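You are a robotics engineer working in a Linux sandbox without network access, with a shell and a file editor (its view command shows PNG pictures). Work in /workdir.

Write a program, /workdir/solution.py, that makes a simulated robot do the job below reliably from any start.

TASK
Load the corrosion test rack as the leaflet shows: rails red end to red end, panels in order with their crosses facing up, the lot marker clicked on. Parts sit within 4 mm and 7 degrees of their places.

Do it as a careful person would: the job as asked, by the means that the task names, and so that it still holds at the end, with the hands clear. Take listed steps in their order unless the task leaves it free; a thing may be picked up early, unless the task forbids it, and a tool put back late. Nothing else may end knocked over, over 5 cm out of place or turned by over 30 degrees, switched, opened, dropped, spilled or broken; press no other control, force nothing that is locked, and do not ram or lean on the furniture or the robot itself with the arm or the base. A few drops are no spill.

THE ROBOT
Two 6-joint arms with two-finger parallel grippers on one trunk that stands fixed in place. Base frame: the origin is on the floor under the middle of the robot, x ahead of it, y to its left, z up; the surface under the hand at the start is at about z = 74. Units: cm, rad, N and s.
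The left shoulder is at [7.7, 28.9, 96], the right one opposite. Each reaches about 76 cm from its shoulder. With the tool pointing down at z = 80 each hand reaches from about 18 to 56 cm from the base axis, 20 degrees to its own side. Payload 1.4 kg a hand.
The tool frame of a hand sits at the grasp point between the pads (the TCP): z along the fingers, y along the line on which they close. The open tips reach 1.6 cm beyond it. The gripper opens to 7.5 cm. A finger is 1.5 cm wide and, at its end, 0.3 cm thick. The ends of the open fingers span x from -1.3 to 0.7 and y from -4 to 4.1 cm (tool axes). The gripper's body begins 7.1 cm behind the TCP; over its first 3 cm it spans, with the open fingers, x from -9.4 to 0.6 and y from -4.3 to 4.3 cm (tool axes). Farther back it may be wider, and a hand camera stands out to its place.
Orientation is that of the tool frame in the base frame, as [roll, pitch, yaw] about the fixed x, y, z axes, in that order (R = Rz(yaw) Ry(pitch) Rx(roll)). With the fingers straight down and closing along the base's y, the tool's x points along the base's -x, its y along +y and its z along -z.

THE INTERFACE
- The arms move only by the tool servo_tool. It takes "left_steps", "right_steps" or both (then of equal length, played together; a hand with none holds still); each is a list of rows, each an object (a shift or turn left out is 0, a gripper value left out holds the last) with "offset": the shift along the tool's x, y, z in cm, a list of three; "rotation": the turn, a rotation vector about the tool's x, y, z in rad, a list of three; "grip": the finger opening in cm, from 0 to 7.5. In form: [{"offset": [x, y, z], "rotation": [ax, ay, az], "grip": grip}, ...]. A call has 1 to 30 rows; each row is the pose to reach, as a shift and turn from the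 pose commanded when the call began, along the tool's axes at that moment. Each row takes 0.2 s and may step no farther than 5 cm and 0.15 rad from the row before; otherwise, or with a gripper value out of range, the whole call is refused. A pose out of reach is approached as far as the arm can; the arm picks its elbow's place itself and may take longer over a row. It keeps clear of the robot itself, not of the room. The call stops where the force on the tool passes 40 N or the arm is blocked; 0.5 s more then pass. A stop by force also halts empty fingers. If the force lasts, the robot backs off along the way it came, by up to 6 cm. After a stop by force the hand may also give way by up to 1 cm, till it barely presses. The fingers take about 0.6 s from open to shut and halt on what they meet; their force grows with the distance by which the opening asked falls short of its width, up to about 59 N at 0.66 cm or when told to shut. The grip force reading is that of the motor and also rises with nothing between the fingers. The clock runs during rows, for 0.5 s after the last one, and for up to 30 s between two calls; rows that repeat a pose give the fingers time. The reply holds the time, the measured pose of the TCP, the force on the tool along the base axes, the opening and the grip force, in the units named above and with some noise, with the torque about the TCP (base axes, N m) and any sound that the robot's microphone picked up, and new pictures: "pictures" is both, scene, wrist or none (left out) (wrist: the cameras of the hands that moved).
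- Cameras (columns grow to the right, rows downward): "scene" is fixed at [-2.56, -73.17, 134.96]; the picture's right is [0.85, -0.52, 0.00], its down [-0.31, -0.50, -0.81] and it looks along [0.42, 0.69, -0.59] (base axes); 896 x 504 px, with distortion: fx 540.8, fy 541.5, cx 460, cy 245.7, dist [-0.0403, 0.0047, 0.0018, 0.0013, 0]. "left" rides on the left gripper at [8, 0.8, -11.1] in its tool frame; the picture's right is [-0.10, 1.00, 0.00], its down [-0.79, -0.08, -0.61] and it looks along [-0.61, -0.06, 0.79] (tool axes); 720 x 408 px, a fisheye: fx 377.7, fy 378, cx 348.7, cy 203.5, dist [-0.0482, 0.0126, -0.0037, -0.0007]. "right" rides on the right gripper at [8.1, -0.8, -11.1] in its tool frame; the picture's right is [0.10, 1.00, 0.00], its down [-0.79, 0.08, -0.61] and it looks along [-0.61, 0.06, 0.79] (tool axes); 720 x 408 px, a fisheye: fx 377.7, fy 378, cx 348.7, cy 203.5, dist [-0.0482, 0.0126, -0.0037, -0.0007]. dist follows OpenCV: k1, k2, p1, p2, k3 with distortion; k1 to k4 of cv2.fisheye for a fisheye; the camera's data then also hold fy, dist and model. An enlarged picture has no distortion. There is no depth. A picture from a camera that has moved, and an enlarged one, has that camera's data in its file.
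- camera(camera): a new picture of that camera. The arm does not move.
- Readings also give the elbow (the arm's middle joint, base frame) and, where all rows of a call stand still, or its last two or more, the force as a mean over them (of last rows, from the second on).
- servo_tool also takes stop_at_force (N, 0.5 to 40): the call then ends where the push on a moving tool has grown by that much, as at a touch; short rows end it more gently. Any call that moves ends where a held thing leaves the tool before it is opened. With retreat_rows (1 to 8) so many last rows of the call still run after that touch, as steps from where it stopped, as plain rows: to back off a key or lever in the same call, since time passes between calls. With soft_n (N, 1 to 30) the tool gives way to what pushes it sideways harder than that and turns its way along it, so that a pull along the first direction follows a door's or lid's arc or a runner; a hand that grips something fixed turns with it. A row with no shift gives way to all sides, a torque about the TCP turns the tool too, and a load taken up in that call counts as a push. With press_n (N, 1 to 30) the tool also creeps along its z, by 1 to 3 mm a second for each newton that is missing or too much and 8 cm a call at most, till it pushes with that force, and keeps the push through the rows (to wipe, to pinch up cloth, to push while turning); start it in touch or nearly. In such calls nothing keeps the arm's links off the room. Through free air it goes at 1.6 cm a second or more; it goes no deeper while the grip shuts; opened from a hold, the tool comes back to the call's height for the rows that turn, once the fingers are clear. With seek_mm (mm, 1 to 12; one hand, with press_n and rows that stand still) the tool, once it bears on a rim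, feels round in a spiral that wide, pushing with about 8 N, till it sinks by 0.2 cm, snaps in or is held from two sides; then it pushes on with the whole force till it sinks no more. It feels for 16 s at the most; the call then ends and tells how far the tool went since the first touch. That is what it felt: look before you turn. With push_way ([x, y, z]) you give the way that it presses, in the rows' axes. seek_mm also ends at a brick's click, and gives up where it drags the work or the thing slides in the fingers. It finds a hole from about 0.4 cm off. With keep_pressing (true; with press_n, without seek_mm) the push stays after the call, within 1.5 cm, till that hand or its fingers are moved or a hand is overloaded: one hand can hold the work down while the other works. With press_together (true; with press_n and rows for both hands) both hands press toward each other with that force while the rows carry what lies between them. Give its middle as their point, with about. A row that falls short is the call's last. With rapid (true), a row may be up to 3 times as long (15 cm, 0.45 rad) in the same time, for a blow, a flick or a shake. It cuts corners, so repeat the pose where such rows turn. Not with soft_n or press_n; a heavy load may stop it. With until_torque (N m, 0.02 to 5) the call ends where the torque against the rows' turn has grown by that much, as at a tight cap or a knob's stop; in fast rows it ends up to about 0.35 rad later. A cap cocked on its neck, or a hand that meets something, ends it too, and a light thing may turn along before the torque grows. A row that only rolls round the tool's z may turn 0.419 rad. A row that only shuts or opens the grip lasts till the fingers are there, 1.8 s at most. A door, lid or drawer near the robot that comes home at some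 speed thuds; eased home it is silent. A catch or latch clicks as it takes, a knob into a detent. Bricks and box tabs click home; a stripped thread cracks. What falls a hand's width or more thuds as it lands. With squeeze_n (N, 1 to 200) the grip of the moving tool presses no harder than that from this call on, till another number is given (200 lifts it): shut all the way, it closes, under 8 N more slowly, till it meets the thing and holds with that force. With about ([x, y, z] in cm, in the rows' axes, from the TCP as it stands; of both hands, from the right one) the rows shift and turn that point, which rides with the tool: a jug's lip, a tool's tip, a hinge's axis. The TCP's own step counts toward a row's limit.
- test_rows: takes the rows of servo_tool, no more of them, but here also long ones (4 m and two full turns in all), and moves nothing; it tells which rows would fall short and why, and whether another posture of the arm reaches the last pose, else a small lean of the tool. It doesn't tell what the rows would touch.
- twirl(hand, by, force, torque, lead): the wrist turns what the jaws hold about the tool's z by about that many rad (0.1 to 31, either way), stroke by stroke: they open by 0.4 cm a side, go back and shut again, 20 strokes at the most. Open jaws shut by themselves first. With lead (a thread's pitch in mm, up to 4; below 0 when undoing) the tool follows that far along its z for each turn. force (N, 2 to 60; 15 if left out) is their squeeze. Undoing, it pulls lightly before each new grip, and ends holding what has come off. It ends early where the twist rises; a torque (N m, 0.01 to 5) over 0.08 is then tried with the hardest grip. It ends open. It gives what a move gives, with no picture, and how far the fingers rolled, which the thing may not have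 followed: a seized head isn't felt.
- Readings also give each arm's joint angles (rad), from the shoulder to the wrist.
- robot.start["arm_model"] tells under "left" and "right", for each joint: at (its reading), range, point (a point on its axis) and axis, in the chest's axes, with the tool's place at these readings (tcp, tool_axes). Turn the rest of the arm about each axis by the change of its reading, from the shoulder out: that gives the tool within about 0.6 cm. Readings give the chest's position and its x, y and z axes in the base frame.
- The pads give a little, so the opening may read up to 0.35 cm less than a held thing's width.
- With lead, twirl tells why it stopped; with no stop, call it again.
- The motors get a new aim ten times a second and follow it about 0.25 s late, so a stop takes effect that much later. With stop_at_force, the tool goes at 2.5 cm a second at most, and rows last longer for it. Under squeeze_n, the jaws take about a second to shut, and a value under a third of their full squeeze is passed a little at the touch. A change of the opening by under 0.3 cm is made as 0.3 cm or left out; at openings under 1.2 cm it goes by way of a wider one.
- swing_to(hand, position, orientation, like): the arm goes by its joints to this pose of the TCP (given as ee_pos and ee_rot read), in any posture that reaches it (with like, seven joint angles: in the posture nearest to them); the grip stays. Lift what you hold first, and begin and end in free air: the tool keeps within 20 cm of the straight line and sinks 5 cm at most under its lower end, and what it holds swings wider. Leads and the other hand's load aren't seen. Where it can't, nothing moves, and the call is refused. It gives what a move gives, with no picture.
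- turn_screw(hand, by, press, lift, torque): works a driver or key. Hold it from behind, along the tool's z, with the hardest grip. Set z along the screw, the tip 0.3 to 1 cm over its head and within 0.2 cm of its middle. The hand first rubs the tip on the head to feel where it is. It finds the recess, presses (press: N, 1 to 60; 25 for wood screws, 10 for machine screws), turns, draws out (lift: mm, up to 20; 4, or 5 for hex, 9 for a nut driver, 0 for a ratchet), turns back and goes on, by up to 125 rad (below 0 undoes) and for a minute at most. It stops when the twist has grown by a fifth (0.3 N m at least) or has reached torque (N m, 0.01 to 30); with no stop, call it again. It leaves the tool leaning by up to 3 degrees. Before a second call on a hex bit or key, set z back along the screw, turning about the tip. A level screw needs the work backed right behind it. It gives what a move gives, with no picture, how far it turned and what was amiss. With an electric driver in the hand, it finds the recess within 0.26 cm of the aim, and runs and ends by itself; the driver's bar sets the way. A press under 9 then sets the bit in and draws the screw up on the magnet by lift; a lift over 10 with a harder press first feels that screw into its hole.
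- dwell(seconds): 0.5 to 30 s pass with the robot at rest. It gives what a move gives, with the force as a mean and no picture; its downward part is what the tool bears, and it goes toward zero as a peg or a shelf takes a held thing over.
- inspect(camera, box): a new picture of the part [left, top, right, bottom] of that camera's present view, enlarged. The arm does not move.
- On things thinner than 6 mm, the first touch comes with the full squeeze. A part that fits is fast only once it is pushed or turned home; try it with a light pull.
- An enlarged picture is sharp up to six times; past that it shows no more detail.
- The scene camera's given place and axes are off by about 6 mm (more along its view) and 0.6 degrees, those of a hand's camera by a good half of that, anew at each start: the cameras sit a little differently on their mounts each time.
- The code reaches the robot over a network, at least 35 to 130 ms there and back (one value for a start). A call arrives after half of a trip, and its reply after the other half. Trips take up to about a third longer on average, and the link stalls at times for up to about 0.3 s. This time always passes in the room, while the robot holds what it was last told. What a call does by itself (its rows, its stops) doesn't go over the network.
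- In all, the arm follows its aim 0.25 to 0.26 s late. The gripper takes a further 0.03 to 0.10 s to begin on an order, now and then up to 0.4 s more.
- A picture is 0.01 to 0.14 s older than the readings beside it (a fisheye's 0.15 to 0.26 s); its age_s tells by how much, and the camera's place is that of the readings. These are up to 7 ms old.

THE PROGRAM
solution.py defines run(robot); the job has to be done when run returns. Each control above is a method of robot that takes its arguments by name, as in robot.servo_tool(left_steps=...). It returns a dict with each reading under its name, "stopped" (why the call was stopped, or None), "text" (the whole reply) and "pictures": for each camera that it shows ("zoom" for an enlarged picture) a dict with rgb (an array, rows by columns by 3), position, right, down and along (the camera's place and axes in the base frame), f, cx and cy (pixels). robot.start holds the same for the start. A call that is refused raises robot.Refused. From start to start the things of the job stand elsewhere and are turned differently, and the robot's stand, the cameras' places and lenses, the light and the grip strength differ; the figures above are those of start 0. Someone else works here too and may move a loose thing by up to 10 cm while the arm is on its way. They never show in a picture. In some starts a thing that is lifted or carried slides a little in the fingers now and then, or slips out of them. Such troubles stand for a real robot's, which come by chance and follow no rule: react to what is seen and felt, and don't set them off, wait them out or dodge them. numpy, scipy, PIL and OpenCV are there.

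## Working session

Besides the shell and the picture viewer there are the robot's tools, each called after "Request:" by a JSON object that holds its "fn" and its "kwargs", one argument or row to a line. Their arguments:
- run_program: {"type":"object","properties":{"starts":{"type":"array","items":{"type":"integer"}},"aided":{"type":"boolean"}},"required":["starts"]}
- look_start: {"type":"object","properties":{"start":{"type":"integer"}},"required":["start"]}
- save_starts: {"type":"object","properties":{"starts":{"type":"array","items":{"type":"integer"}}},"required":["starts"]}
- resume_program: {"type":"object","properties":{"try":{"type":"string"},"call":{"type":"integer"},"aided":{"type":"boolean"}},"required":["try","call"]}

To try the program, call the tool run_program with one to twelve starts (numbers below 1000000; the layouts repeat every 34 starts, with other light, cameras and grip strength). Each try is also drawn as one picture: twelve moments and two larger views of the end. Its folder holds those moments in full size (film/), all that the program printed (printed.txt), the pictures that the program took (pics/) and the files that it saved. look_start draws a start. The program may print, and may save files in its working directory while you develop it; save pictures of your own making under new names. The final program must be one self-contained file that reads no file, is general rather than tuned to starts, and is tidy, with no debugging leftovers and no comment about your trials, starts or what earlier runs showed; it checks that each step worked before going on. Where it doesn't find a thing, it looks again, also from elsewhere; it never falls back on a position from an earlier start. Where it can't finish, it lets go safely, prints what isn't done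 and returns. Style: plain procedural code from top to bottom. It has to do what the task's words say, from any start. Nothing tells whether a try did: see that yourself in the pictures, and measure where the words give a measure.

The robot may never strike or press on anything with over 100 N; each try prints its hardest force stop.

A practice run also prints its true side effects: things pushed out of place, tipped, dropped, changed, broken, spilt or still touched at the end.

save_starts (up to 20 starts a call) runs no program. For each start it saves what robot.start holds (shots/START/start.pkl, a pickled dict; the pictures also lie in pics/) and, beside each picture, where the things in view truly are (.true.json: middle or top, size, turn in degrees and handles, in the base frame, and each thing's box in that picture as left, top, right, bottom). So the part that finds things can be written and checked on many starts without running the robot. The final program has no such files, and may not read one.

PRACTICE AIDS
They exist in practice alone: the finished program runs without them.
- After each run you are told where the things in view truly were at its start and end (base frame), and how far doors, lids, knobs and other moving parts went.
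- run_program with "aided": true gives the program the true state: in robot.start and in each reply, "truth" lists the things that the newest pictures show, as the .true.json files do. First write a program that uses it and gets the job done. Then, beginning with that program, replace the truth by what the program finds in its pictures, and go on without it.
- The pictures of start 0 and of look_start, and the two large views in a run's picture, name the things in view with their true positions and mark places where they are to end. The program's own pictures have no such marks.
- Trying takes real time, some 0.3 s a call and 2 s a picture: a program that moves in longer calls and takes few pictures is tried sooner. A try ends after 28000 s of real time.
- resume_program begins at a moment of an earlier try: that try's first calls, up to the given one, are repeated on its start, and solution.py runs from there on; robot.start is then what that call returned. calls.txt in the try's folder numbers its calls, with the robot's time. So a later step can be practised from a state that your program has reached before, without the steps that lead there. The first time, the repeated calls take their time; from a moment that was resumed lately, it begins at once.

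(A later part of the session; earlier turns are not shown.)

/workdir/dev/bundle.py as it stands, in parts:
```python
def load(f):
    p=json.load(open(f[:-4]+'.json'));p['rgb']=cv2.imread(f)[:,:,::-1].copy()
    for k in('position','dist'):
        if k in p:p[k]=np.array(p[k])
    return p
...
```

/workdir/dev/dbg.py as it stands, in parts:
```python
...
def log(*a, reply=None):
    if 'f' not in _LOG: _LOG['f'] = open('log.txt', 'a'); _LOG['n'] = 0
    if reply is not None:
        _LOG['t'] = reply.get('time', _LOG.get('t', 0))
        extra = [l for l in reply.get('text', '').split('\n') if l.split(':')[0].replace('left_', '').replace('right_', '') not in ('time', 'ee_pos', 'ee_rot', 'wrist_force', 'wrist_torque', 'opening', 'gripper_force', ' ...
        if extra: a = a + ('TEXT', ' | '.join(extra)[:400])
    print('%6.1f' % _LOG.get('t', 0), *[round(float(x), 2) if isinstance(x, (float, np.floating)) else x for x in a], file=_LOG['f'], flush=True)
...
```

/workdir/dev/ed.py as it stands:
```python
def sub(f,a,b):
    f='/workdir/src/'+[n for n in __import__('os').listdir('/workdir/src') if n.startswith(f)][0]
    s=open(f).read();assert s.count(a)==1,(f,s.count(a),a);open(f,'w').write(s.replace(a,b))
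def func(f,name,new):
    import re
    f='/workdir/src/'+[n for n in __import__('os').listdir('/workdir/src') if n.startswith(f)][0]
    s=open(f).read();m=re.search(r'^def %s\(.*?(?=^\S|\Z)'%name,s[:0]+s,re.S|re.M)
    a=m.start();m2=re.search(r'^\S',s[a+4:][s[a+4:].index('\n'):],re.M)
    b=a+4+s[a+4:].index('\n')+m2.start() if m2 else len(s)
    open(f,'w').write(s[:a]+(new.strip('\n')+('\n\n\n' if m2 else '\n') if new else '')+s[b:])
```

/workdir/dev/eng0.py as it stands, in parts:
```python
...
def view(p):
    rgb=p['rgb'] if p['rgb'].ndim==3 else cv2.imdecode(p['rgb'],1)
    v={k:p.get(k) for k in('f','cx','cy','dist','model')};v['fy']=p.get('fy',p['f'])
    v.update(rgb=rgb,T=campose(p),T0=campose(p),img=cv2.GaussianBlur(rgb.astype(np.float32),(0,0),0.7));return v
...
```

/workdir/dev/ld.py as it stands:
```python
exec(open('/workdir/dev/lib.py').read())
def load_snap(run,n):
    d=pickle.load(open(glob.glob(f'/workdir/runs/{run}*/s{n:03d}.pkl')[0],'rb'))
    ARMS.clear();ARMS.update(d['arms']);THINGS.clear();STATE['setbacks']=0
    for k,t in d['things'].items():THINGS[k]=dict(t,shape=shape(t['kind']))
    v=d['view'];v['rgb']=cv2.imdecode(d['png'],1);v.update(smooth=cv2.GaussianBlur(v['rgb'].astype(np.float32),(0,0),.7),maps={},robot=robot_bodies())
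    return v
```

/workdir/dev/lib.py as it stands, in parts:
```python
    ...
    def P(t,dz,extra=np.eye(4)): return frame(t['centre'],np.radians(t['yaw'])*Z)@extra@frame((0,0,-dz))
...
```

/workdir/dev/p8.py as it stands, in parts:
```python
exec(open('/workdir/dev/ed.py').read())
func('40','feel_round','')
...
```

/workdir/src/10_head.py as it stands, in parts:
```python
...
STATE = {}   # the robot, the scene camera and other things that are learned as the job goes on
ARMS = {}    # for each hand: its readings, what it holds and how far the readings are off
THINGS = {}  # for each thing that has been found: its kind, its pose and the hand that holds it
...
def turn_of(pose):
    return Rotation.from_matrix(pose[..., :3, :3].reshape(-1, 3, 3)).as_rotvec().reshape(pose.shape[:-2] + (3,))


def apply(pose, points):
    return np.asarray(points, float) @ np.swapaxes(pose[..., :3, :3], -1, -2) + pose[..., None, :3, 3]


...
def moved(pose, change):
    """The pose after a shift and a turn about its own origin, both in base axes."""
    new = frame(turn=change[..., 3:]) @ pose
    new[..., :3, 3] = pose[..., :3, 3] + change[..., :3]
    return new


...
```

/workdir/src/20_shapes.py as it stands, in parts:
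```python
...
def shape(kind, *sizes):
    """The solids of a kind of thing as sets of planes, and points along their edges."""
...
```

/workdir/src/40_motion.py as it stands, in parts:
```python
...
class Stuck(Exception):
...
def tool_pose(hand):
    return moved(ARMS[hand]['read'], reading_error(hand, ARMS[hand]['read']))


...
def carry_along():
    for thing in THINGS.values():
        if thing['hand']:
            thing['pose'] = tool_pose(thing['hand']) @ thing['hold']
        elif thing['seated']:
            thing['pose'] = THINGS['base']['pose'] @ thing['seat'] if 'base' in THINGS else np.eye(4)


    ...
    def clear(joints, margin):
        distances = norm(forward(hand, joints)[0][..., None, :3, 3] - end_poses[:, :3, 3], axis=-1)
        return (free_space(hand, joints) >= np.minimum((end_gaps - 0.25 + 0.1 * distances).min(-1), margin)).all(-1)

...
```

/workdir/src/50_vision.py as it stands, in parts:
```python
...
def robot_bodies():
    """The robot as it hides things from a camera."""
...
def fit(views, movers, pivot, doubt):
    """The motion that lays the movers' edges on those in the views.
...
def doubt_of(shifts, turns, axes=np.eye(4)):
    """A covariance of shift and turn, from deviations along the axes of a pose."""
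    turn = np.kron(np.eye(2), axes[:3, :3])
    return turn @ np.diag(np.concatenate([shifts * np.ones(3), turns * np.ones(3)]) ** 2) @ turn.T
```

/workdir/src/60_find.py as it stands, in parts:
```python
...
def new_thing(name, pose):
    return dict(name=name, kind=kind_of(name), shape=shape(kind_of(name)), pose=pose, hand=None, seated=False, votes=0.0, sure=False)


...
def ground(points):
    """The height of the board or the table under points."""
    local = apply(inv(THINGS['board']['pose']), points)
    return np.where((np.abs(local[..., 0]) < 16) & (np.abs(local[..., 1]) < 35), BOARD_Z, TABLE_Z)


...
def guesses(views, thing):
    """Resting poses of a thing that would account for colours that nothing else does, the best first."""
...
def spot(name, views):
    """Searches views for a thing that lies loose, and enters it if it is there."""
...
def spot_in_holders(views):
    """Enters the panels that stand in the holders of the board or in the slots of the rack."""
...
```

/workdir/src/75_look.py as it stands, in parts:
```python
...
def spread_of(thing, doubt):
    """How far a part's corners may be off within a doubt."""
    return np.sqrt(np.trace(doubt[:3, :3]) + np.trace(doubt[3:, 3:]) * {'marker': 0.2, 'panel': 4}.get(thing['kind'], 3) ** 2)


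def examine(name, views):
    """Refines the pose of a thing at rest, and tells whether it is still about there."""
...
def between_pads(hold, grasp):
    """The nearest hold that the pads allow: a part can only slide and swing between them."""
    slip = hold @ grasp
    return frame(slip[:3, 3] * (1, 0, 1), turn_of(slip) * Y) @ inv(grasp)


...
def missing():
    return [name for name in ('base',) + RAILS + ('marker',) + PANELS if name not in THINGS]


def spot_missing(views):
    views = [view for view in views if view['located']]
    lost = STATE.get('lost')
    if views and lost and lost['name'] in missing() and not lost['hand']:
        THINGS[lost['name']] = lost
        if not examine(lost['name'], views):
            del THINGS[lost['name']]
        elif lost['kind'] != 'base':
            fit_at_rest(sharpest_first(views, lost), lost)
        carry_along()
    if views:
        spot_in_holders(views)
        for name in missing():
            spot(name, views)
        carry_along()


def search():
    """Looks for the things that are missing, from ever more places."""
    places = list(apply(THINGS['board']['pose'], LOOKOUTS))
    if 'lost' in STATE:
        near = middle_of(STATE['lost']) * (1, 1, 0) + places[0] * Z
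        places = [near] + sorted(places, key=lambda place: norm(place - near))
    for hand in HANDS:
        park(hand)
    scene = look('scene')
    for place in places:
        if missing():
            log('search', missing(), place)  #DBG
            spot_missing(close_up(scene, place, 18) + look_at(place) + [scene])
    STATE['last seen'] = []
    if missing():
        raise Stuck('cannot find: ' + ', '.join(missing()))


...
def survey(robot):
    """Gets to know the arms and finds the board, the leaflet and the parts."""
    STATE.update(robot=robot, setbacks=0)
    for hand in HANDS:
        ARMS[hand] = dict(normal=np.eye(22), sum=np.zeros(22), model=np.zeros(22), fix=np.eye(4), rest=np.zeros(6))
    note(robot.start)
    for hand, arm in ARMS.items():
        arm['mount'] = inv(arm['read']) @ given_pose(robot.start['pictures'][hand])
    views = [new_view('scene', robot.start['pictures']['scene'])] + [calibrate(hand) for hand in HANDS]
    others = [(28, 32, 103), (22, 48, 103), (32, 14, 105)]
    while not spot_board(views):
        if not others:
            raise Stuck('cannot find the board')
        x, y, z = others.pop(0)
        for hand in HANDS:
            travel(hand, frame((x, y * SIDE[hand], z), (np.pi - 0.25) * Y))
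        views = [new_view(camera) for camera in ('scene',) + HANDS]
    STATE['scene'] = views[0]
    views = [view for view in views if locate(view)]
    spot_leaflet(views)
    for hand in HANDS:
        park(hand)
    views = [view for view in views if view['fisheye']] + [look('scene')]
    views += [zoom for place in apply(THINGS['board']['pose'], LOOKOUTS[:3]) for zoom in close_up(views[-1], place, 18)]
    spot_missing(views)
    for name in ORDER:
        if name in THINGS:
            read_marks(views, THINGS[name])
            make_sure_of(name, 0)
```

View /workdir/my/m.png

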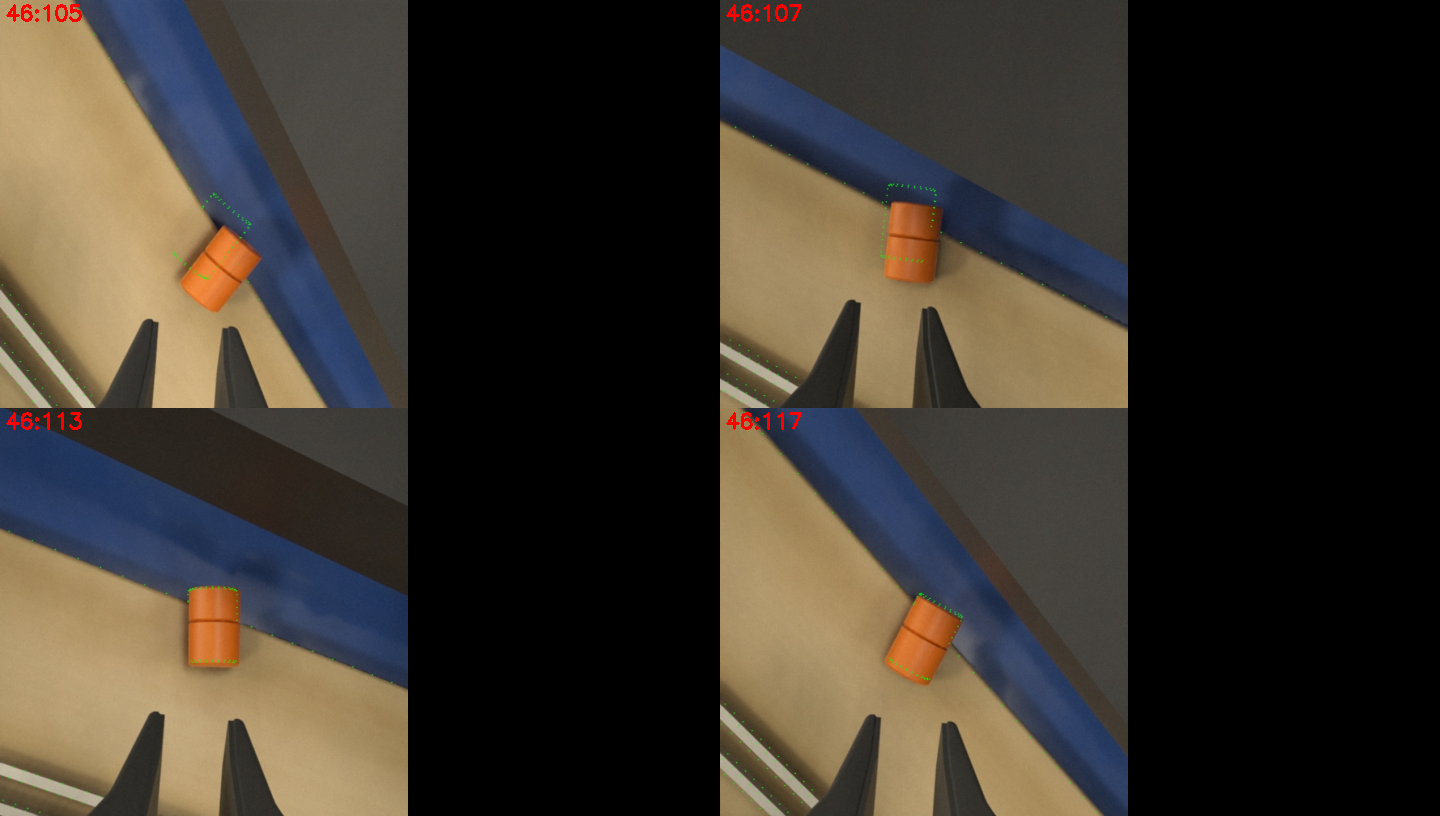

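```bash
cd /workdir; cat src/60_find.py
```

```text
# ---------------------------------------------------------------- finding things

# Colours as the mean and spread of log(R/G), log(B/G) and the log of the brightest channel.
COLOURS = (('wood', 0.12, -0.25, 5.5, 0.04, 0.05, 0.17), ('wood', 0.02, -0.2, 5.58, 0.025, 0.05, 0.02),
           ('pale', 0.06, -0.1, 5.2, 0.045, 0.06, 0.25), ('pale', 0.0, 0.0, 5.3, 0.035, 0.045, 0.3),
           ('dark', 0.04, -0.05, 4.3, 0.06, 0.1, 0.28), ('red', 0.85, -0.02, 5.35, 0.25, 0.1, 0.3),
           ('orange', 0.53, -0.56, 5.3, 0.13, 0.17, 0.25), ('yellow', 0.2, -0.85, 5.3, 0.07, 0.25, 0.2),
           ('green', -0.28, -0.46, 5.0, 0.14, 0.12, 0.3), ('blue', -0.18, 0.36, 5.3, 0.1, 0.14, 0.35))
PAINTS = {'wood': ['wood'], 'white': ['pale'], 'grey': ['pale', 'dark'], 'red': ['red'], 'orange': ['orange'],
          'zinc': ['pale'], 'copper': ['orange'], 'black': ['dark'], 'blue': ['blue'], 'yellow': ['yellow'],
          'green': ['green'], 'paper': ['pale'], 'table': ['blue']}
# For each kind: the middle of its telling colour, and the ways it can rest (a turn and the height of its origin).
KEY_POINTS = {'base': (-11, 0, 2.9), 'rail': (-8.6, 0, 2.2), 'panel': (0, 0, 3.75), 'marker': (0, 0, 0)}
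RESTS = {'base': [(0 * X, 0)],
         'rail': [(0 * X, 0), (np.pi / 2 * X, 0.4), (-np.pi / 2 * X, 0.4)],
         'panel': [(np.pi / 2 * Y, 0.15), (0 * X, 0)],
         'marker': [(np.pi / 2 * Y, 0.9), (0 * X, 1.3)]}


def kind_of(name):
    return 'rail' if name in RAILS else 'panel' if name in PANELS else name


def new_thing(name, pose):
    return dict(name=name, kind=kind_of(name), shape=shape(kind_of(name)), pose=pose, hand=None, seated=False, votes=0.0, sure=False)


def is_seated(name):
    return name in THINGS and THINGS[name]['seated']


def colour_numbers(rgb):
    red, green, blue = np.moveaxis(np.log(rgb.astype(np.float32) + 12), -1, 0)
    values = (red - green, blue - green, np.maximum(np.maximum(red, green), blue))
    costs = [sum(((value - row[1 + k]) / row[4 + k]) ** 2 + 2 * float(np.log(row[4 + k])) for k, value in enumerate(values))
             for row in COLOURS]
    return np.argmin(costs, 0).astype(np.uint8)


def painted(view, paint):
    """Which pixels have the colour of a paint."""
    if 'colours' not in view:
        view['colours'] = in_parts(colour_numbers, view['smooth'], 60)
    return np.isin([row[0] for row in COLOURS], PAINTS.get(paint, []))[view['colours']]


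def spots_of(thing):
    """Points on a thing's surface, with their normals and paints."""
    def make():
        found, corners = [], thing['shape']['points']
        for origin in 100 * unit(np.array(block(-1, 1, -1.1, 1.1, -1.2, 1.2) + list(np.eye(3)) + list(-np.eye(3)))):
            rays = unit(RANDOM.uniform(corners.min(0), corners.max(0), (24, 3)) - origin)
            depth, normal, paint, owner = cast(origin, rays, [dict(shape=thing['shape'], pose=np.eye(4))])
            found.append([part[owner == 0] for part in (origin + rays * depth[:, None], normal, paint)])
        return [np.concatenate(parts) for parts in zip(*found)]
    points, normals, paints = cached(('spots', thing['kind']), make)
    return points, normals, np.where(paints == 'coat', thing['name'], paints)


def showing(view, thing, points, normals):
    """The pixels of points on a thing, and which of them can be seen."""
    points, origin = apply(thing['pose'], points), view['pose'][:3, 3]
    pixels, rays = project(view, points), unit(points - origin)
    facing = (normals @ thing['pose'][:3, :3].T * rays).sum(1) < -0.2
    return pixels, facing & inside(view, pixels) & (cast(origin, rays, scene_of(view, [thing]))[0] > norm(points - origin, axis=1) - 0.1)


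def paint_share(views, thing):
    """The share of the thing's visible surface that has its colour, and how many points of it show."""
    points, normals, paints = spots_of(thing)
    right = []
    for view in views:
        pixels, seen = showing(view, thing, points, normals)
        right += [sample(painted(view, paint), pixels[seen & (paints == paint)]) for paint in set(paints)]
    right = np.concatenate(right)
    return right.sum() / max(len(right), 1), len(right)


def ground(points):
    """The height of the board or the table under points."""
    local = apply(inv(THINGS['board']['pose']), points)
    return np.where((np.abs(local[..., 0]) < 16) & (np.abs(local[..., 1]) < 35), BOARD_Z, TABLE_Z)


def on_plane(view, pixels, height):
    rays, origin = rays_of(view, pixels), view['pose'][:3, 3]
    return origin + rays * ((height - origin[2]) / np.minimum(rays[:, 2], -1e-3))[:, None]


def pixel_grid(view, step):
    return np.stack(np.meshgrid(*(np.arange(step // 2, size, step) for size in view['size'])), -1)


def evidence(view, paints):
    """How far off the known things are in each pixel, and for each paint how strongly a pixel speaks for
    a new thing: fully where it has that colour unaccounted for, by half where something known has it too."""
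    grid, bodies = pixel_grid(view, 3), scene_of(view)
    depth, _, paint, owner = cast(view['pose'][:3, 3], rays_of(view, grid.reshape(-1, 2)), bodies)
    paint = np.where(paint == 'coat', np.array([body['name'] for body in bodies])[owner], paint)
    local = apply(inv(THINGS['board']['pose']), on_plane(view, grid.reshape(-1, 2), BOARD_Z))
    paint = np.where(owner < 0, np.where((np.abs(local[:, :2]) > (32, 52)).any(1), 'paper', 'table'), paint)

    def enlarged(values):
        return cv2.resize(values.reshape(grid.shape[:2]).astype(np.float32), view['size'].tolist(), interpolation=cv2.INTER_NEAREST)

    maps = {'depth': enlarged(depth)}
    for own in paints:
        alike = [other for other in PAINTS if set(PAINTS[other]) & set(PAINTS[own])] + ['dark', 'paper']
        maps[own] = painted(view, own) * (1 - 0.5 * cv2.dilate(enlarged(np.isin(paint, alike)), np.ones((3, 3)))).astype(np.float16)
    return maps


def colour_scores(views, evidences, thing, poses):
    """How well each pose of a thing accounts for the colours in the views, for the worst of its paints."""
    points, normals, paints = spots_of(thing)
    places, normals = apply(poses, points), normals @ np.swapaxes(poses[:, :3, :3], 1, 2)
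    credit, weight = ({paint: 0 for paint in set(paints)} for _ in range(2))
    for view, maps in zip(views, evidences):
        pixels, rays = project(view, places), places - view['pose'][:3, 3]
        seen = inside(view, pixels) & ((normals * unit(rays)).sum(-1) < -0.1) & (sample(maps['depth'], pixels) > norm(rays, axis=-1) - 1)
        for paint in credit:
            own = paints == paint
            credit[paint] += (seen[:, own] * sample(maps[paint], pixels[:, own])).mean(1, dtype=float)
            weight[paint] += seen[:, own].mean(1)
    return np.prod([(credit[paint] + 0.02) / (weight[paint] + 0.08) for paint in credit], 0) ** (1 / len(credit))


def guesses(views, thing):
    """Resting poses of a thing that would account for colours that nothing else does, the best first."""
    paints = spots_of(thing)[2]
    key_paint, key = 'red' if 'red' in paints else paints[0], KEY_POINTS[thing['kind']]
    evidences, found = [evidence(view, set(paints)) for view in views], []
    offsets = np.array([(0, 0, 0)] + [(r * np.cos(a), r * np.sin(a), 0) for r in (0.4, 1.0) for a in np.arange(5) * 1.257 + r])
    for view, maps in zip(views, evidences):
        blobs = cv2.morphologyEx((maps[key_paint] > 0.9).astype(np.uint8), cv2.MORPH_OPEN, np.ones((3, 3)))
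        _, _, stats, middles = cv2.connectedComponentsWithStats(blobs)
        for blob in np.argsort(-stats[1:, 4])[:5] + 1:
            for turn, height in RESTS[thing['kind']]:
                poses = frame(turn=np.radians(np.arange(0, 360, 3))[:, None] * Z) @ frame(height * Z, turn)
                keys = apply(poses, [key])[:, 0]
                for floor in (BOARD_Z, TABLE_Z):
                    anchor = on_plane(view, middles[[blob]], floor + keys[0, 2])[0]
                    tries = (frame(anchor - keys + offsets[:, None]) @ poses).reshape(-1, 4, 4)
                    tries = tries[ground(apply(tries, [thing['shape']['points'].mean(0)]))[:, 0] == floor]
                    if len(tries):
                        tries = tries[np.argsort(-in_parts(lambda part: colour_scores([view], [maps], thing, part), tries))[:60]]
                        found.append(tries[colour_scores(views, evidences, thing, tries).argmax()])
    if thing['kind'] == 'rail':
        found += [THINGS['board']['pose'] @ frame(x * X, turn * Z) for x in RAIL_HOLDERS for turn in (np.pi / 2, -np.pi / 2)]
    scores = colour_scores(views, evidences, thing, np.array(found)) if found else []
    return [(scores[k], found[k]) for k in np.argsort(scores)[::-1] if scores[k] > 0.4]


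def adjust(views, thing, shift, turn, tilt=0.002):
    """Fits a resting thing to views, within a doubt; returns the share of its edges that were found, and how many points showed."""
    group = [thing] + [dict(part, pose=thing['pose'] @ part['seat']) for part in THINGS.values() if part['seated'] and thing['kind'] == 'base']
    doubt = doubt_of(np.array([shift, shift, max(0.03, 3 * tilt)]), np.array([tilt, tilt, turn]))
    motion, found, counts, _ = fit(views, group, middle_of(thing), doubt)
    thing['pose'] = motion @ thing['pose']
    return found @ counts / max(counts.sum(), 25), counts.sum()


def fit_at_rest(views, thing, may_lean=True):
    """Fits a thing as lying level or, where that matches clearly better, as leaning on something; returns the share of edges."""
    turn = {'marker': 0.3, 'panel': 0.12}.get(thing['kind'], 0.04)
    adjust(views, thing, 0.4, turn)
    edges, leaning = adjust(views, thing, 0.15, turn / 2)[0], dict(thing)
    if may_lean and 0.25 < edges < 0.8:
        adjust(views, leaning, 0.4, turn, 0.15)
        better = adjust(views, leaning, 0.2, turn / 2, 0.06)[0]
        if better > edges + 0.1:
            thing['pose'], edges = leaning['pose'], better
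    return edges


def sharpest_first(views, thing):
    """The views that show a thing, beginning with the one that shows most of it."""
    points, normals, _ = spots_of(thing)
    worth = [showing(view, thing, points, normals)[1].sum() ** 2 * min(view['focal'][0] / norm((view['pose'] - thing['pose'])[:3, 3]), 25)
             for view in views]
    return [views[k] for k in np.argsort(worth)[::-1] if worth[k] > 0]


def spot(name, views):
    """Searches views for a thing that lies loose, and enters it if it is there."""
    THINGS.pop(name, None)
    tried, best = [], (0, None)
    for _, pose in guesses(views, new_thing(name, None)):
        if len(tried) < (3 if best[1] else 6) and not any(apart(pose, other)[0] < 0.7 and apart(pose, other)[1] < 0.08 for other in tried):
            tried.append(pose)
            thing = new_thing(name, pose)
            useful = sharpest_first(views, thing)[:3]
            edges = fit_at_rest(useful, thing, not best[1])
            colours, count = paint_share(useful, thing) if useful else (0, 0)
            colours *= min(1, count / 40)
            log('   guess', name, _, thing['pose'][:3, 3], thing['pose'][:3, 2], 'edges', edges, 'colours', colours)  #DBG
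            taken = any(norm(middle_of(other) - middle_of(thing)) < 0.7 for other in THINGS.values() if other['kind'] == thing['kind'])
            if edges > 0.5 and colours > 0.55 and edges + colours / 2 > best[0] and not taken:
                best = (edges + colours / 2, thing)
    if best[1]:
        THINGS[name] = best[1]
    return bool(best[1])


def spot_in_holders(views):
    """Enters the panels that stand in the holders of the board or in the slots of the rack."""
    missing = [name for name in PANELS if name not in THINGS]
    poses = [THINGS['board']['pose'] @ frame((x, y, 0)) for x, y in PANEL_HOLDERS]
    if 'base' in THINGS and all(is_seated(name) for name in RAILS):
        poses += [THINGS['base']['pose'] @ seat_pose(name) @ frame(turn=-SAG * Y) for name in PANELS]
    poses = [pose for pose in poses if all(apart(pose, thing['pose'])[0] > 2 for thing in THINGS.values())]
    if missing and poses:
        shares = np.array([[paint_share(views, new_thing(name, pose)) for pose in poses] for name in missing])
        shares = shares[..., 0] * np.minimum(shares[..., 1] / 30, 1)
        for row, column in zip(*linear_sum_assignment(-shares)):
            thing = new_thing(missing[row], poses[column])
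            useful = sharpest_first(views, thing)[:3]
            if shares[row, column] > 0.5 and adjust(useful, dict(thing), 0.15, 0.02, 0.02)[0] > 0.45:
                THINGS[missing[row]] = thing
            log('   holder', missing[row], shares[row, column], missing[row] in THINGS)  #DBG


def line_contrast(view, thing, points, across, normals):
    """How clearly a thin line runs through points on a thing; None if the view cannot tell."""
    pixels, seen = showing(view, thing, points, normals)
    sideways = project(view, apply(thing['pose'], points + across)) - pixels
    along = unit(project(view, apply(thing['pose'], points + 0.1 * np.cross(across, normals))) - pixels)
    seen &= np.abs(along[:, 0] * sideways[:, 1] - along[:, 1] * sideways[:, 0]) > 1.8
    if seen.sum() < 6:
        return None
    spots = pixels[seen, None] + np.linspace(-1.6, 1.6, 17)[:, None] * sideways[seen, None]
    light = np.log(cv2.remap(view['smooth'], spots.astype(np.float32), None, cv2.INTER_LINEAR).sum(-1) + 30)
    ridge = np.median(light[:, 5:-5] - (light[:, :-10] + light[:, 10:]) / 2, 0)
    return max(-ridge.min(), ridge.max() if thing['kind'] == 'panel' else 0)


def read_marks(views, thing):
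    """Turns the model of a panel or of the marker round where its cross or groove says so."""
    if thing['kind'] == 'marker':
        normals = in_plane(np.arange(32) * np.pi / 16, np.full(32, np.pi / 2))
        lines, turns = (0.89 * normals - 0.2 * Z, np.tile(0.16 * Z, (32, 1)), normals), [np.eye(4), frame(turn=np.pi * X)]
    elif thing['kind'] == 'panel':
        arms = np.array([(0, y * t, 1.875 * t) for y in (-1.2, 1.2) for t in np.linspace(-0.9, 0.9, 10)])
        lines = (arms + (0.15, 0, 4.78), 0.3 * unit(np.cross(arms, X)), np.tile(X, (20, 1)))
        turns = [np.eye(4), frame(turn=np.pi * Z), frame(7.5 * Z, np.pi * X), frame(7.5 * Z, np.pi * Y)]
    else:
        return
    votes = thing['votes'] + np.zeros(len(turns))
    for view in views:
        contrasts = [line_contrast(view, dict(thing, pose=thing['pose'] @ turn), *lines) for turn in turns]
        log('   marks', thing['name'], [c and round(float(c), 3) for c in contrasts])  #DBG
        votes += [0 if contrast is None else np.clip((contrast - 0.04) / 0.03, -1, 2) for contrast in contrasts]
    upright = [0.5 * (thing['kind'] == 'panel') * (thing['pose'] @ turn)[2, 2] for turn in turns]
    best = int(np.argmax(votes + upright))
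    thing['pose'], thing['votes'] = thing['pose'] @ turns[best], votes[np.arange(len(turns)) ^ best]
    thing['sure'] = -np.diff(np.sort(votes + upright)[::-1])[0] > 0.8
    if thing['hand']:
        thing['hold'], thing['grasp'] = thing['hold'] @ turns[best], inv(turns[best]) @ thing['grasp']


def align_camera(view, doubt, pivot=None, still=None):
    """Corrects a view's pose by the things that stand still; returns how well they match."""
    still = still or [thing for thing in THINGS.values() if not thing['hand'] and thing['kind'] != 'leaflet']
    for shrink in (1, 9):
        motion, found, counts, _ = fit([view], still, view['pose'][:3, 3] if pivot is None else pivot, doubt / shrink)
        for body in [view] + [body for body in view['robot'] if body['camera'] == view['camera']]:
            body['pose'] = inv(motion) @ body['pose']
    return found @ counts / max(counts.sum(), 200)


def outline_scores(views, maps, face, rim, poses):
    """How well each pose has a face on the colour that the maps show, and the rim around it off that colour."""
    scores = 0
    for view, colour in zip(views, maps):
        for points, sign in ((face, 1), (rim, -1)):
            pixels = project(view, apply(poses, points))
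            scores = scores + sign * (sample(colour, pixels) * inside(view, pixels)).sum(1)
    return scores


def spot_board(views):
    """Finds the board by its wood colour, then by its edges and holders."""
    face = np.array([(x, y, 0) for x in np.linspace(-14.5, 14.5, 7) for y in np.linspace(-33.5, 33.5, 13)])
    rim = [(x, y, 0) for x in np.linspace(-17.5, 17.5, 9) for y in (-37, 37)]
    rim = np.array(rim + [(x, y, 0) for x in (-18, 18) for y in np.linspace(-35, 35, 15)])
    maps = [cv2.GaussianBlur(painted(view, 'wood') - 0.8 * painted(view, 'table'), (0, 0), 3) * (2 - view['fisheye']) for view in views]
    tries = RANDOM.uniform((20, -45, -np.pi / 2), (70, 45, np.pi / 2), (6000, 3))
    for noise in (3, 1.5, 0.7, 0.3, 0.15):
        scores = in_parts(lambda part: outline_scores(views, maps, face, rim, part), frame(tries * (1, 1, 0) + BOARD_Z * Z, tries * Z))
        best = tries[np.argsort(-scores)[:20]]
        tries = np.repeat(best, 40, 0) + RANDOM.normal(size=(800, 3)) * (noise, noise, noise / 30)
    results = []
    for half_turn in (0, np.pi):
        THINGS['board'] = new_thing('board', frame((*best[0, :2], BOARD_Z), (best[0, 2] + half_turn) * Z))
        adjust(views[:1], THINGS['board'], 1.0, 0.03)
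        matches = [align_camera(dict(view, camera=None), doubt_of(0.8, 0.04 if view['fisheye'] else 0.012)) for view in views]
        results.append((np.mean(sorted(matches)[-2:]), THINGS.pop('board')))
    match, board = max(results, key=lambda result: result[0])
    log('board', [round(float(result[0]), 2) for result in results], board['pose'][:3, 3], turn_of(board['pose']))  #DBG
    if match > 0.5:
        THINGS['board'] = new_thing('board', frame((*board['pose'][:2, 3], BOARD_Z), turn_of(board['pose']) * Z))
    return match > 0.5


def spot_leaflet(views):
    """Finds where the leaflet stands, so that the arms keep clear of it."""
    face = np.array([(0.551 * z, y, z) for z in np.linspace(0.7, 25.8, 8) for y in np.linspace(-20.3, 20.3, 12)])
    rim = np.array([(0.551 * z, y, z) for z in np.linspace(0, 20, 8) for y in (-22, 22)] + [(-1, y, 0) for y in np.linspace(-20, 20, 20)])
    maps = [cv2.GaussianBlur(painted(view, 'paper') - 1.0 * (painted(view, 'table') | painted(view, 'wood')), (0, 0), 2) for view in views]
    tries = RANDOM.uniform((16, -20, -0.35), (32, 20, 0.35), (3000, 3))
    for noise in (1.5, 0.7, 0.3, 0.15):
        poses = THINGS['board']['pose'] @ frame(tries * (1, 1, 0) + (TABLE_Z - BOARD_Z) * Z, tries * Z)
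        best = np.argsort(-in_parts(lambda part: outline_scores(views, maps, face, rim, part), poses))[:20]
        tries = np.repeat(tries[best], 30, 0) + RANDOM.normal(size=(600, 3)) * (noise, noise, noise / 20)
    THINGS['leaflet'] = new_thing('leaflet', poses[best[0]])
    match = [adjust(views, THINGS['leaflet'], shift, shift / 25)[0] for shift in (1.0, 0.4)][-1]
    log('leaflet', match, (inv(THINGS['board']['pose']) @ THINGS['leaflet']['pose'])[:3, 3], turn_of(THINGS['leaflet']['pose']))  #DBG
    return match > 0.45
```

```bash
cd /workdir; sed -n 95,227p src/50_vision.py; cat dev/t9.py
```

```text
    names = [body['name'] for body in movers]
    return list(movers) + [body for body in list(THINGS.values()) + view['robot'] if body['name'] not in names]


def visible_edges(view, movers):
    """Points on the movers' edges that show in a view, the edges' normals in the picture, and their owners."""
    origin, bodies, focal = view['pose'][:3, 3], scene_of(view, movers), view['focal'][0]
    points = np.vstack([apply(body['pose'], body['shape']['points']) for body in movers])
    ways = np.vstack([body['shape']['ways'] @ body['pose'][:3, :3].T for body in movers])
    owners = np.concatenate([np.full(len(body['shape']['points']), k) for k, body in enumerate(movers)])
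    rays, depth = unit(points - origin), norm(points - origin, axis=1)
    aside = np.cross(rays, ways)
    keep = np.nonzero(inside(view, project(view, points)) & (norm(aside, axis=1) > 0.15))[0]
    if len(keep) > 2500:
        keep = keep[RANDOM.uniform(size=len(keep)) < np.maximum(focal / depth[keep] / 15, 2500 / len(keep))]
    keep = keep[cast(origin, rays[keep], bodies)[0] > depth[keep] - 0.03]
    a, b = (cast(origin, unit(rays[keep] + s * unit(aside[keep]) / focal), bodies) for s in (1.5, -1.5))
    differs = (a[2] != b[2]) | ((a[1] * b[1]).sum(1) < 0.85) | (np.abs(a[0] - b[0]) > 0.5 + depth[keep] * 15 / focal)
    keep = keep[differs & (np.minimum(a[0], b[0]) > depth[keep] * (1 - 8 / focal) - 0.1)]
    along = unit(project(view, points[keep] + 0.01 * ways[keep]) - project(view, points[keep]))
    return points[keep], along[:, ::-1] * [-1, 1], owners[keep]


def edge_map(view, blur):
    """How near each pixel is to an edge, for twelve directions of the edge's normal."""
    if blur not in view['maps']:
        light = np.log(cv2.GaussianBlur(view['smooth'], (0, 0), max(0.5, blur / 4)) + 40)
        gx, gy = cv2.Sobel(light, cv2.CV_32F, 1, 0) / 8, cv2.Sobel(light, cv2.CV_32F, 0, 1) / 8
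        xx, xy, yy = (np.einsum('ijk,ijk->ij', a, b) for a, b in ((gx, gx), (gx, gy), (gy, gy)))
        shrink, layers = max(1, int(blur // 2)), []
        if shrink > 2:
            xx, xy, yy = (cv2.resize(a, None, fx=0.5, fy=0.5, interpolation=cv2.INTER_AREA) for a in (xx, xy, yy))
        for angle in np.arange(12) * np.pi / 12:
            across = (xx + yy) / 2 + (xx - yy) * float(np.cos(2 * angle) / 2) + xy * float(np.sin(2 * angle))
            edge = np.maximum(np.sqrt(np.abs(across)) - 2.5 * np.sqrt(np.abs(xx + yy - across)), 0) ** 2
            edge = cv2.resize(edge / (edge + 0.0004), (view['size'] // shrink).tolist(), interpolation=cv2.INTER_AREA)
            layers.append(cv2.convertScaleAbs(cv2.GaussianBlur(edge, (0, 0), blur / shrink), alpha=255))
        view['maps'][blur] = np.array(layers)
    return view['maps'][blur]


def edge_score(view, blur, pixels, normals):
    layers = edge_map(view, blur)
    limit = np.array(layers.shape[:0:-1], np.float32)
    cells = np.clip((pixels + 0.5) * (limit / view['size']).astype(np.float32), 0, limit - 1).astype(np.int16)
    return layers[np.rint(np.arctan2(normals[..., 1], normals[..., 0]) * 12 / np.pi).astype(int) % 12, cells[..., 1], cells[..., 0]]


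def edge_peaks(view, pixels, normals, reach):
    """Along each normal: where the picture's edges lie, and how clear they are."""
    steps, profile = np.arange(-reach - 2, reach + 3), 0
    for aside in range(-2, 3):
        spots = ((pixels + aside * normals[:, ::-1] * [-1, 1])[:, None] + steps[:, None] * normals[:, None]).astype(np.float32)
        profile = profile + cv2.remap(view['smooth'], spots, None, cv2.INTER_LINEAR, borderMode=cv2.BORDER_REPLICATE) / 5
    slope = norm(profile[:, 2:] - profile[:, :-2], axis=2)
    before, here, after = slope[:, :-2], slope[:, 1:-1], slope[:, 2:]
    contrast, peak = (here / (profile[:, 2:-2].mean(2) + 40)) ** 2, (here > before) & (here >= after)
    places = steps[2:-2] + peak * 0.5 * (before - after) / np.minimum(before - 2 * here + after, -1e-6)
    return places, peak * contrast / (contrast + 0.0036)


def pixel_motion(view, points, pivot):
    """The pixels of points, and how they move with a shift and a turn about the pivot."""
    pixels = project(view, points)
    by_shift = np.stack([(project(view, points + 1e-3 * axis) - pixels) / 1e-3 for axis in (X, Y, Z)], -1)
    return pixels, np.concatenate([by_shift, np.cross((points - pivot)[:, None], by_shift)], -1)


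def about(pivot, change):
    return moved(frame(pivot), change) @ frame(-pivot)


def coarse_search(view, points, normals, pivot, doubt):
    """The likeliest change within the doubt, from random tries on ever sharper edge maps."""
    some = RANDOM.permutation(len(points))[:400]
    pixels, motion = (values.astype(np.float32) for values in pixel_motion(view, points[some], pivot))
    across = np.einsum('ni,nij->nj', normals[some], motion)
    spread = np.sqrt(np.einsum('ni,ij,nj->n', across, doubt, across).mean())
    tries = RANDOM.multivariate_normal(np.zeros(6), doubt, int(np.clip(250 * spread, 500, 5000)))
    tries[0] = 0
    for blur in (12, 8, 5, 3, 2):
        if blur < max(0.8 * spread, 2.5):
            scores = in_parts(lambda part: edge_score(view, blur, pixels + np.tensordot(part, motion, (1, 2)), normals[some]).mean(1),
                              tries.astype(np.float32))
            best = tries[np.argsort(-scores * (1 - 0.004 * np.einsum('ni,ij,nj->n', tries, inv(doubt), tries)))[:40]]
            near = inv(across.T @ across / len(some) / (0.35 * blur) ** 2 + 4 * inv(doubt))
            tries = np.vstack([best, np.repeat(best, 40, 0) + RANDOM.multivariate_normal(np.zeros(6), (near + near.T) / 2, 1600)])
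    return tries[0]


def settle(seen, count, pivot, doubt, change):
    """Draws a change to the nearest edges. Gives it with the edges found for each of the movers, and the doubt that is left."""
    for width in (3, 2, 1.4, 1):
        terms = []
        for view, points, normals, owners in seen:
            pixels, motion = pixel_motion(view, apply(about(pivot, change), points), pivot + change[:3])
            reach = width * (1 if view['dist'].any() else np.sqrt(width))
            terms.append((np.einsum('ni,nij->nj', normals, motion), *edge_peaks(view, pixels, normals, int(3 * reach + 1)), reach, owners))
        step = np.zeros(6)
        for _ in range(4):
            normal, found = 15 * inv(doubt), np.zeros(count)
            pull = -normal @ change
            for across, places, clarity, reach, owners in terms:
                match = clarity * np.exp(-0.5 * ((places - (across @ step)[:, None]) / reach) ** 2)
                total = match.sum(1)
                normal = normal + across.T * (total / (total + 0.2)) @ across
                pull = pull + across.T @ ((match * places).sum(1) / (total + 0.2))
                found += np.bincount(owners, match.max(1), count)
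            step = np.linalg.solve(normal, pull)
        change = change + step
    return change, found, 15 * inv(normal)


def fit(views, movers, pivot, doubt):
    """The motion that lays the movers' edges on those in the views.

    Also gives, for each mover, the share of its edges that were found and how many points showed,
    and the doubt (a covariance of shift and turn about the pivot) that is left."""
    seen = [(view, *visible_edges(view, movers)) for view in views]
    seen = [entry for entry in seen if len(entry[1]) > 5]
    if not seen:
        return np.eye(4), np.zeros(len(movers)), np.zeros(len(movers)), doubt
    leads = sorted({0, int(np.argmax([len(entry[1]) for entry in seen]))})
    results = [settle(seen, len(movers), pivot, doubt, coarse_search(*seen[lead][:3], pivot, doubt)) for lead in leads]
    change, found, left = max(results, key=lambda result: result[1].sum())
    counts = sum(np.bincount(entry[3], minlength=len(movers)) for entry in seen)
    return about(pivot, change), found / np.maximum(counts, 1), counts, left


def doubt_of(shifts, turns, axes=np.eye(4)):
    """A covariance of shift and turn, from deviations along the axes of a pose."""
    turn = np.kron(np.eye(2), axes[:3, :3])
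    return turn @ np.diag(np.concatenate([shifts * np.ones(3), turns * np.ones(3)]) ** 2) @ turn.T
exec(open('/workdir/dev/lib.py').read())
LOGS=[]
def log(*a,**k): LOGS.append(' '.join(str(round(float(x),2)) if isinstance(x,(float,np.floating)) else str(x) for x in a))
for s in map(int,sys.argv[2:]):
    t0=time.time();LOGS.clear();st=pickle.load(open(f'shots/{s}/start.pkl','rb'));setup(st);W=load_truth(s)
    V=[make_view(c,st['pictures'][c],given_pose(st['pictures'][c])) for c in('scene','left','right')]
    if not spot_board(V):print(s,'NO BOARD',LOGS);continue
    out=[LOGS[0].split(']')[0][6:]];S=W['board']['pose']@inv(THINGS['board']['pose']);out.append('b%.1f'%apart(W['board']['pose'],THINGS['board']['pose'])[0])
    V=[v for v in V if align_camera(v,doubt_of(.8,.04 if v['fisheye'] else .012))>.5];out.append('v%d'%len(V))
    spot_leaflet(V);out.append('leaf'+LOGS[-1].split()[1]+('/%.1f'%apart(S@THINGS['leaflet']['pose'],W['leaflet']['pose'])[0] if any('leaflet' in t['name'] for t in truth_list(s)) else ''))
    spot_in_holders(V)
    for n in('base',)+RAILS+('marker',):spot(n,V)
    for n in('base',)+RAILS+PANELS+('marker',):
        if n not in THINGS:out.append('MISSING-'+n);continue
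        t=THINGS[n];read_marks(V,t);P=S@t['pose'];c=lambda p:apply(p,[t['shape']['points'].mean(0)])[0]
        Q=min((W[m]['pose'] for m in(RAILS if n in RAILS else [n])),key=lambda q:norm(c(q)-c(P)))
        d=norm(c(P)-c(Q));a=np.degrees(apart(P,Q)[1] if n!='marker' else np.arccos(P[:3,2]@Q[:3,2]))
        if d>.3 or (a>3 and n!='marker' and t.get('sure',True)):out.append('%s:%.1f/%.0f%s'%(n,d,a,'' if t.get('sure',True) else '?'))
    print(s,*out,'%.0fs'%(time.time()-t0),flush=True)
    if sys.argv[1]=='v':print(*LOGS,sep='\n');mont([draw(v) for v in V],2,'my/m.png')
```

```bash
cd /workdir; grep 'guess marker\|THING marker\|marks marker\|match marker' runs/020_start46/log.txt | head -12 | cut -c1-150; cat > dev/p9.py <<'EOF'
exec(open('/workdir/dev/ed.py').read())
sub('60',"""    tried, best = [], (0, None)
    for _, pose in guesses(views, new_thing(name, None)):
""","""    tried, best = [], (0, None)
    for pose in [*hints, *guesses(views, new_thing(name, None))]:
""")
sub('60',"def spot(name, views):","def spot(name, views, hints=()):")
sub('60',"    return [(scores[k], found[k]) for k in","    return [found[k] for k in")
sub('60',"log('   guess', name, _, thing","log('   guess', name, thing")
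sub('60',"""            if edges > 0.5 and colours > 0.55 and edges + colours / 2 > best[0] and not taken:
""","""            points = apply(thing['pose'], thing['shape']['points'])
            sunk = (points[:, 2] < ground(points) - 0.5).mean() > 0.06
            if edges > 0.5 and colours > 0.55 and edges + colours / 2 > best[0] and not taken and not sunk:
""")
func('75','spot_missing','''
def spot_missing(views):
    """Enters the missing things that the views show. One that was lost is first looked for where it was."""
    views, lost = [view for view in views if view['located']], STATE['lost']
    if not views:
        return
    if lost.get('name') in missing() and not lost['hand'] and (lost['seated'] or lost['kind'] == 'base'):
        THINGS[lost['name']] = lost
        if not examine(lost['name'], views):
            del THINGS[lost['name']]
        carry_along()
    spot_in_holders(views)
    for name in missing():
        spot(name, views, [lost['pose']] if lost.get('name') == name and not lost['hand'] else [])
    carry_along()
''')
sub('75',"    if 'lost' in STATE:","    if STATE['lost']:")
sub('75',"STATE.update(robot=robot, setbacks=0)","STATE.update(robot=robot, setbacks=0, lost={})")
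EOF
python3 dev/p9.py; grep -n "lost" src/*.py | cut -c1-140
```

```text
  19.2    guess marker 0.73 [ 20.05 -18.87  74.9 ] [-0.94 -0.35  0.  ] edges 0.6 colours 1.0
  19.2    guess marker 0.69 [ 20.33 -17.85  76.09] [-0.97 -0.26  0.  ] edges 0.67 colours 0.82
  19.2    guess marker 0.57 [ 20.34 -18.01  76.09] [-0.92 -0.4   0.  ] edges 0.67 colours 0.74
  19.2    marks marker [None, None]
  19.2    marks marker [None, None]
  19.2    marks marker [None, None]
  19.2    marks marker [None, None]
  19.2    marks marker [None, None]
  19.2    marks marker [None, None]
  19.2   match marker edges 0.21 0.34 16 colours 0.0 8 [ 0.13  0.02  0.   -0.   -0.    0.82]
  19.2 THING marker [ 20.05 -18.87  74.9 ] [ 116.     21.19 -116.  ] False [0. 0.]
 474.8   match marker edges 0.26 0.32 16 colours 0.0 8 [ 0.13 -0.01  0.   -0.    0.    0.07]
src/40_motion.py:90:    lost = STATE['lost'] = THINGS.pop(name)
src/40_motion.py:91:    group = [lost] + [thing for thing in THINGS.values() if thing['seated'] and name == 'base']
src/75_look.py:179:    """Enters the missing things that the views show. One that was lost is first looked for where it was."""
src/75_look.py:180:    views, lost = [view for view in views if view['located']], STATE['lost']
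src/75_look.py:183:    if lost.get('name') in missing() and not lost['hand'] and (lost['seated'] or lost['kind'] == 'base'):
src/75_look.py:184:        THINGS[lost['name']] = lost
src/75_look.py:185:        if not examine(lost['name'], views):
src/75_look.py:186:            del THINGS[lost['name']]
src/75_look.py:190:        spot(name, views, [lost['pose']] if lost.get('name') == name and not lost['hand'] else [])
src/75_look.py:197:    if STATE['lost']:
src/75_look.py:198:        near = middle_of(STATE['lost']) * (1, 1, 0) + places[0] * Z
src/75_look.py:224:    STATE.update(robot=robot, setbacks=0, lost={})
```

```bash
cd /workdir; grep -lc ACC runs/*/log.txt | xargs grep -c ' ACC ' | awk -F: '$2>0' | tr '\n' ' '; cat > dev/t31.py <<'EOF'
exec(open('/workdir/dev/ld.py').read())
def vec(s): return np.array([float(x) for x in s.split()])
out=[]
for d in sorted(glob.glob('/workdir/runs/%s*'%sys.argv[1])):
    run=d.split('/')[-1]+'/'
    L=open(d+'/log.txt').read().split('\n');snaps=[];two=None
    for i,l in enumerate(L):
        m=re.search(r'snap (\d+) (\w+) (\w+)',l)
        if m:snaps.append(int(m[1]))
        m=re.search(r'  hold (.*?) \[(.*?)\] spread ([\d.]+) (\d)',l)
        if not m or m[4]=='1' or 'ACC' not in L[i+1]:continue
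        name=m[1];err=vec(re.search(r'tool \[(.*?)\]',L[i+1])[1]);est=vec(m[2])
        ns=snaps[-2:] if m[4]=='2' and 'zoom scene' in ''.join(L[i-3:i]) else None
        if ns:two=ns
        elif m[4]=='3':ns=two+snaps[-1:]
        else:continue
        views=[]
        for n in ns:
            dd=pickle.load(open(d+'/s%03d.pkl'%n,'rb'))
            ARMS.clear();ARMS.update(dd['arms']);THINGS.clear()
            for k,t in dd['things'].items():THINGS[k]=dict(t,shape=shape(t['kind']))
            v=dd['view'];v['rgb']=cv2.imdecode(dd['png'],1);v.update(smooth=cv2.GaussianBlur(v['rgb'].astype(np.float32),(0,0),.7),maps={},robot=robot_bodies());views.append(v)
        thing=THINGS[name]
        if not thing['hand']:continue
        tool=tool_pose(thing['hand']);c=(thing['shape']['points'].min(0)+thing['shape']['points'].max(0))/2
        true=apply(moved(np.eye(4),est/[1,1,1,57,57,57])@inv(thing['grasp']),[c])[0]-err
        start=dict(thing,pose=tool@between_pads(thing['hold'],thing['grasp']))
        rec=dict(run=run,n=ns[-1],name=name,k=len(ns),logged=err,e0=apply(inv(tool)@start['pose'],[c])[0]-true,fits=[])
        for slide,swing in ((0.06,0.01),(0.2,0.05),(0.5,0.15)):
            doubt=doubt_of(np.array([slide,0.03,slide]),np.array([0.005,swing,0.005]),tool);pivot=apply(tool,[(0,0,1)])[0]
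            motion,found,counts,left=fit(views,[start],pivot,doubt);P=motion@start['pose']
            per=[]
            for v in views:
                _,f,cn,_=fit([v],[dict(start,pose=P)],pivot,doubt_of(1e-3,1e-4));per.append((f[0],cn[0]))
            rec['fits'].append(dict(edges=found[0],n=counts[0],per=per,err=apply(inv(tool)@P,[c])[0]-true,spread=spread_of(thing,left),swing=turn_of(inv(tool)@P@thing['grasp'])[1]*57))
        out.append(rec)
pickle.dump(out,open('/workdir/my/hold_%s.pkl'%sys.argv[1],'wb'));print(len(out))
EOF
time python3 dev/t31.py 020
```

```text
runs/018_start1/log.txt:88 runs/018_start11/log.txt:61 runs/018_start14/log.txt:82 runs/018_start15/log.txt:59 runs/018_start26/log.txt:55 runs/018_start4/log.txt:67 runs/018_start7/log.txt:79 runs/020_start34/log.txt:2 runs/020_start36/log.txt:58 runs/020_start40/log.txt:88 runs/020_start42/log.txt:69 runs/020_start46/log.txt:53 runs/020_start52/log.txt:74 runs/020_start64/log.txt:59 runs/020_start65/log.txt:65 103
real	0m39.157s
user	0m59.381s
sys	0m0.366s
```

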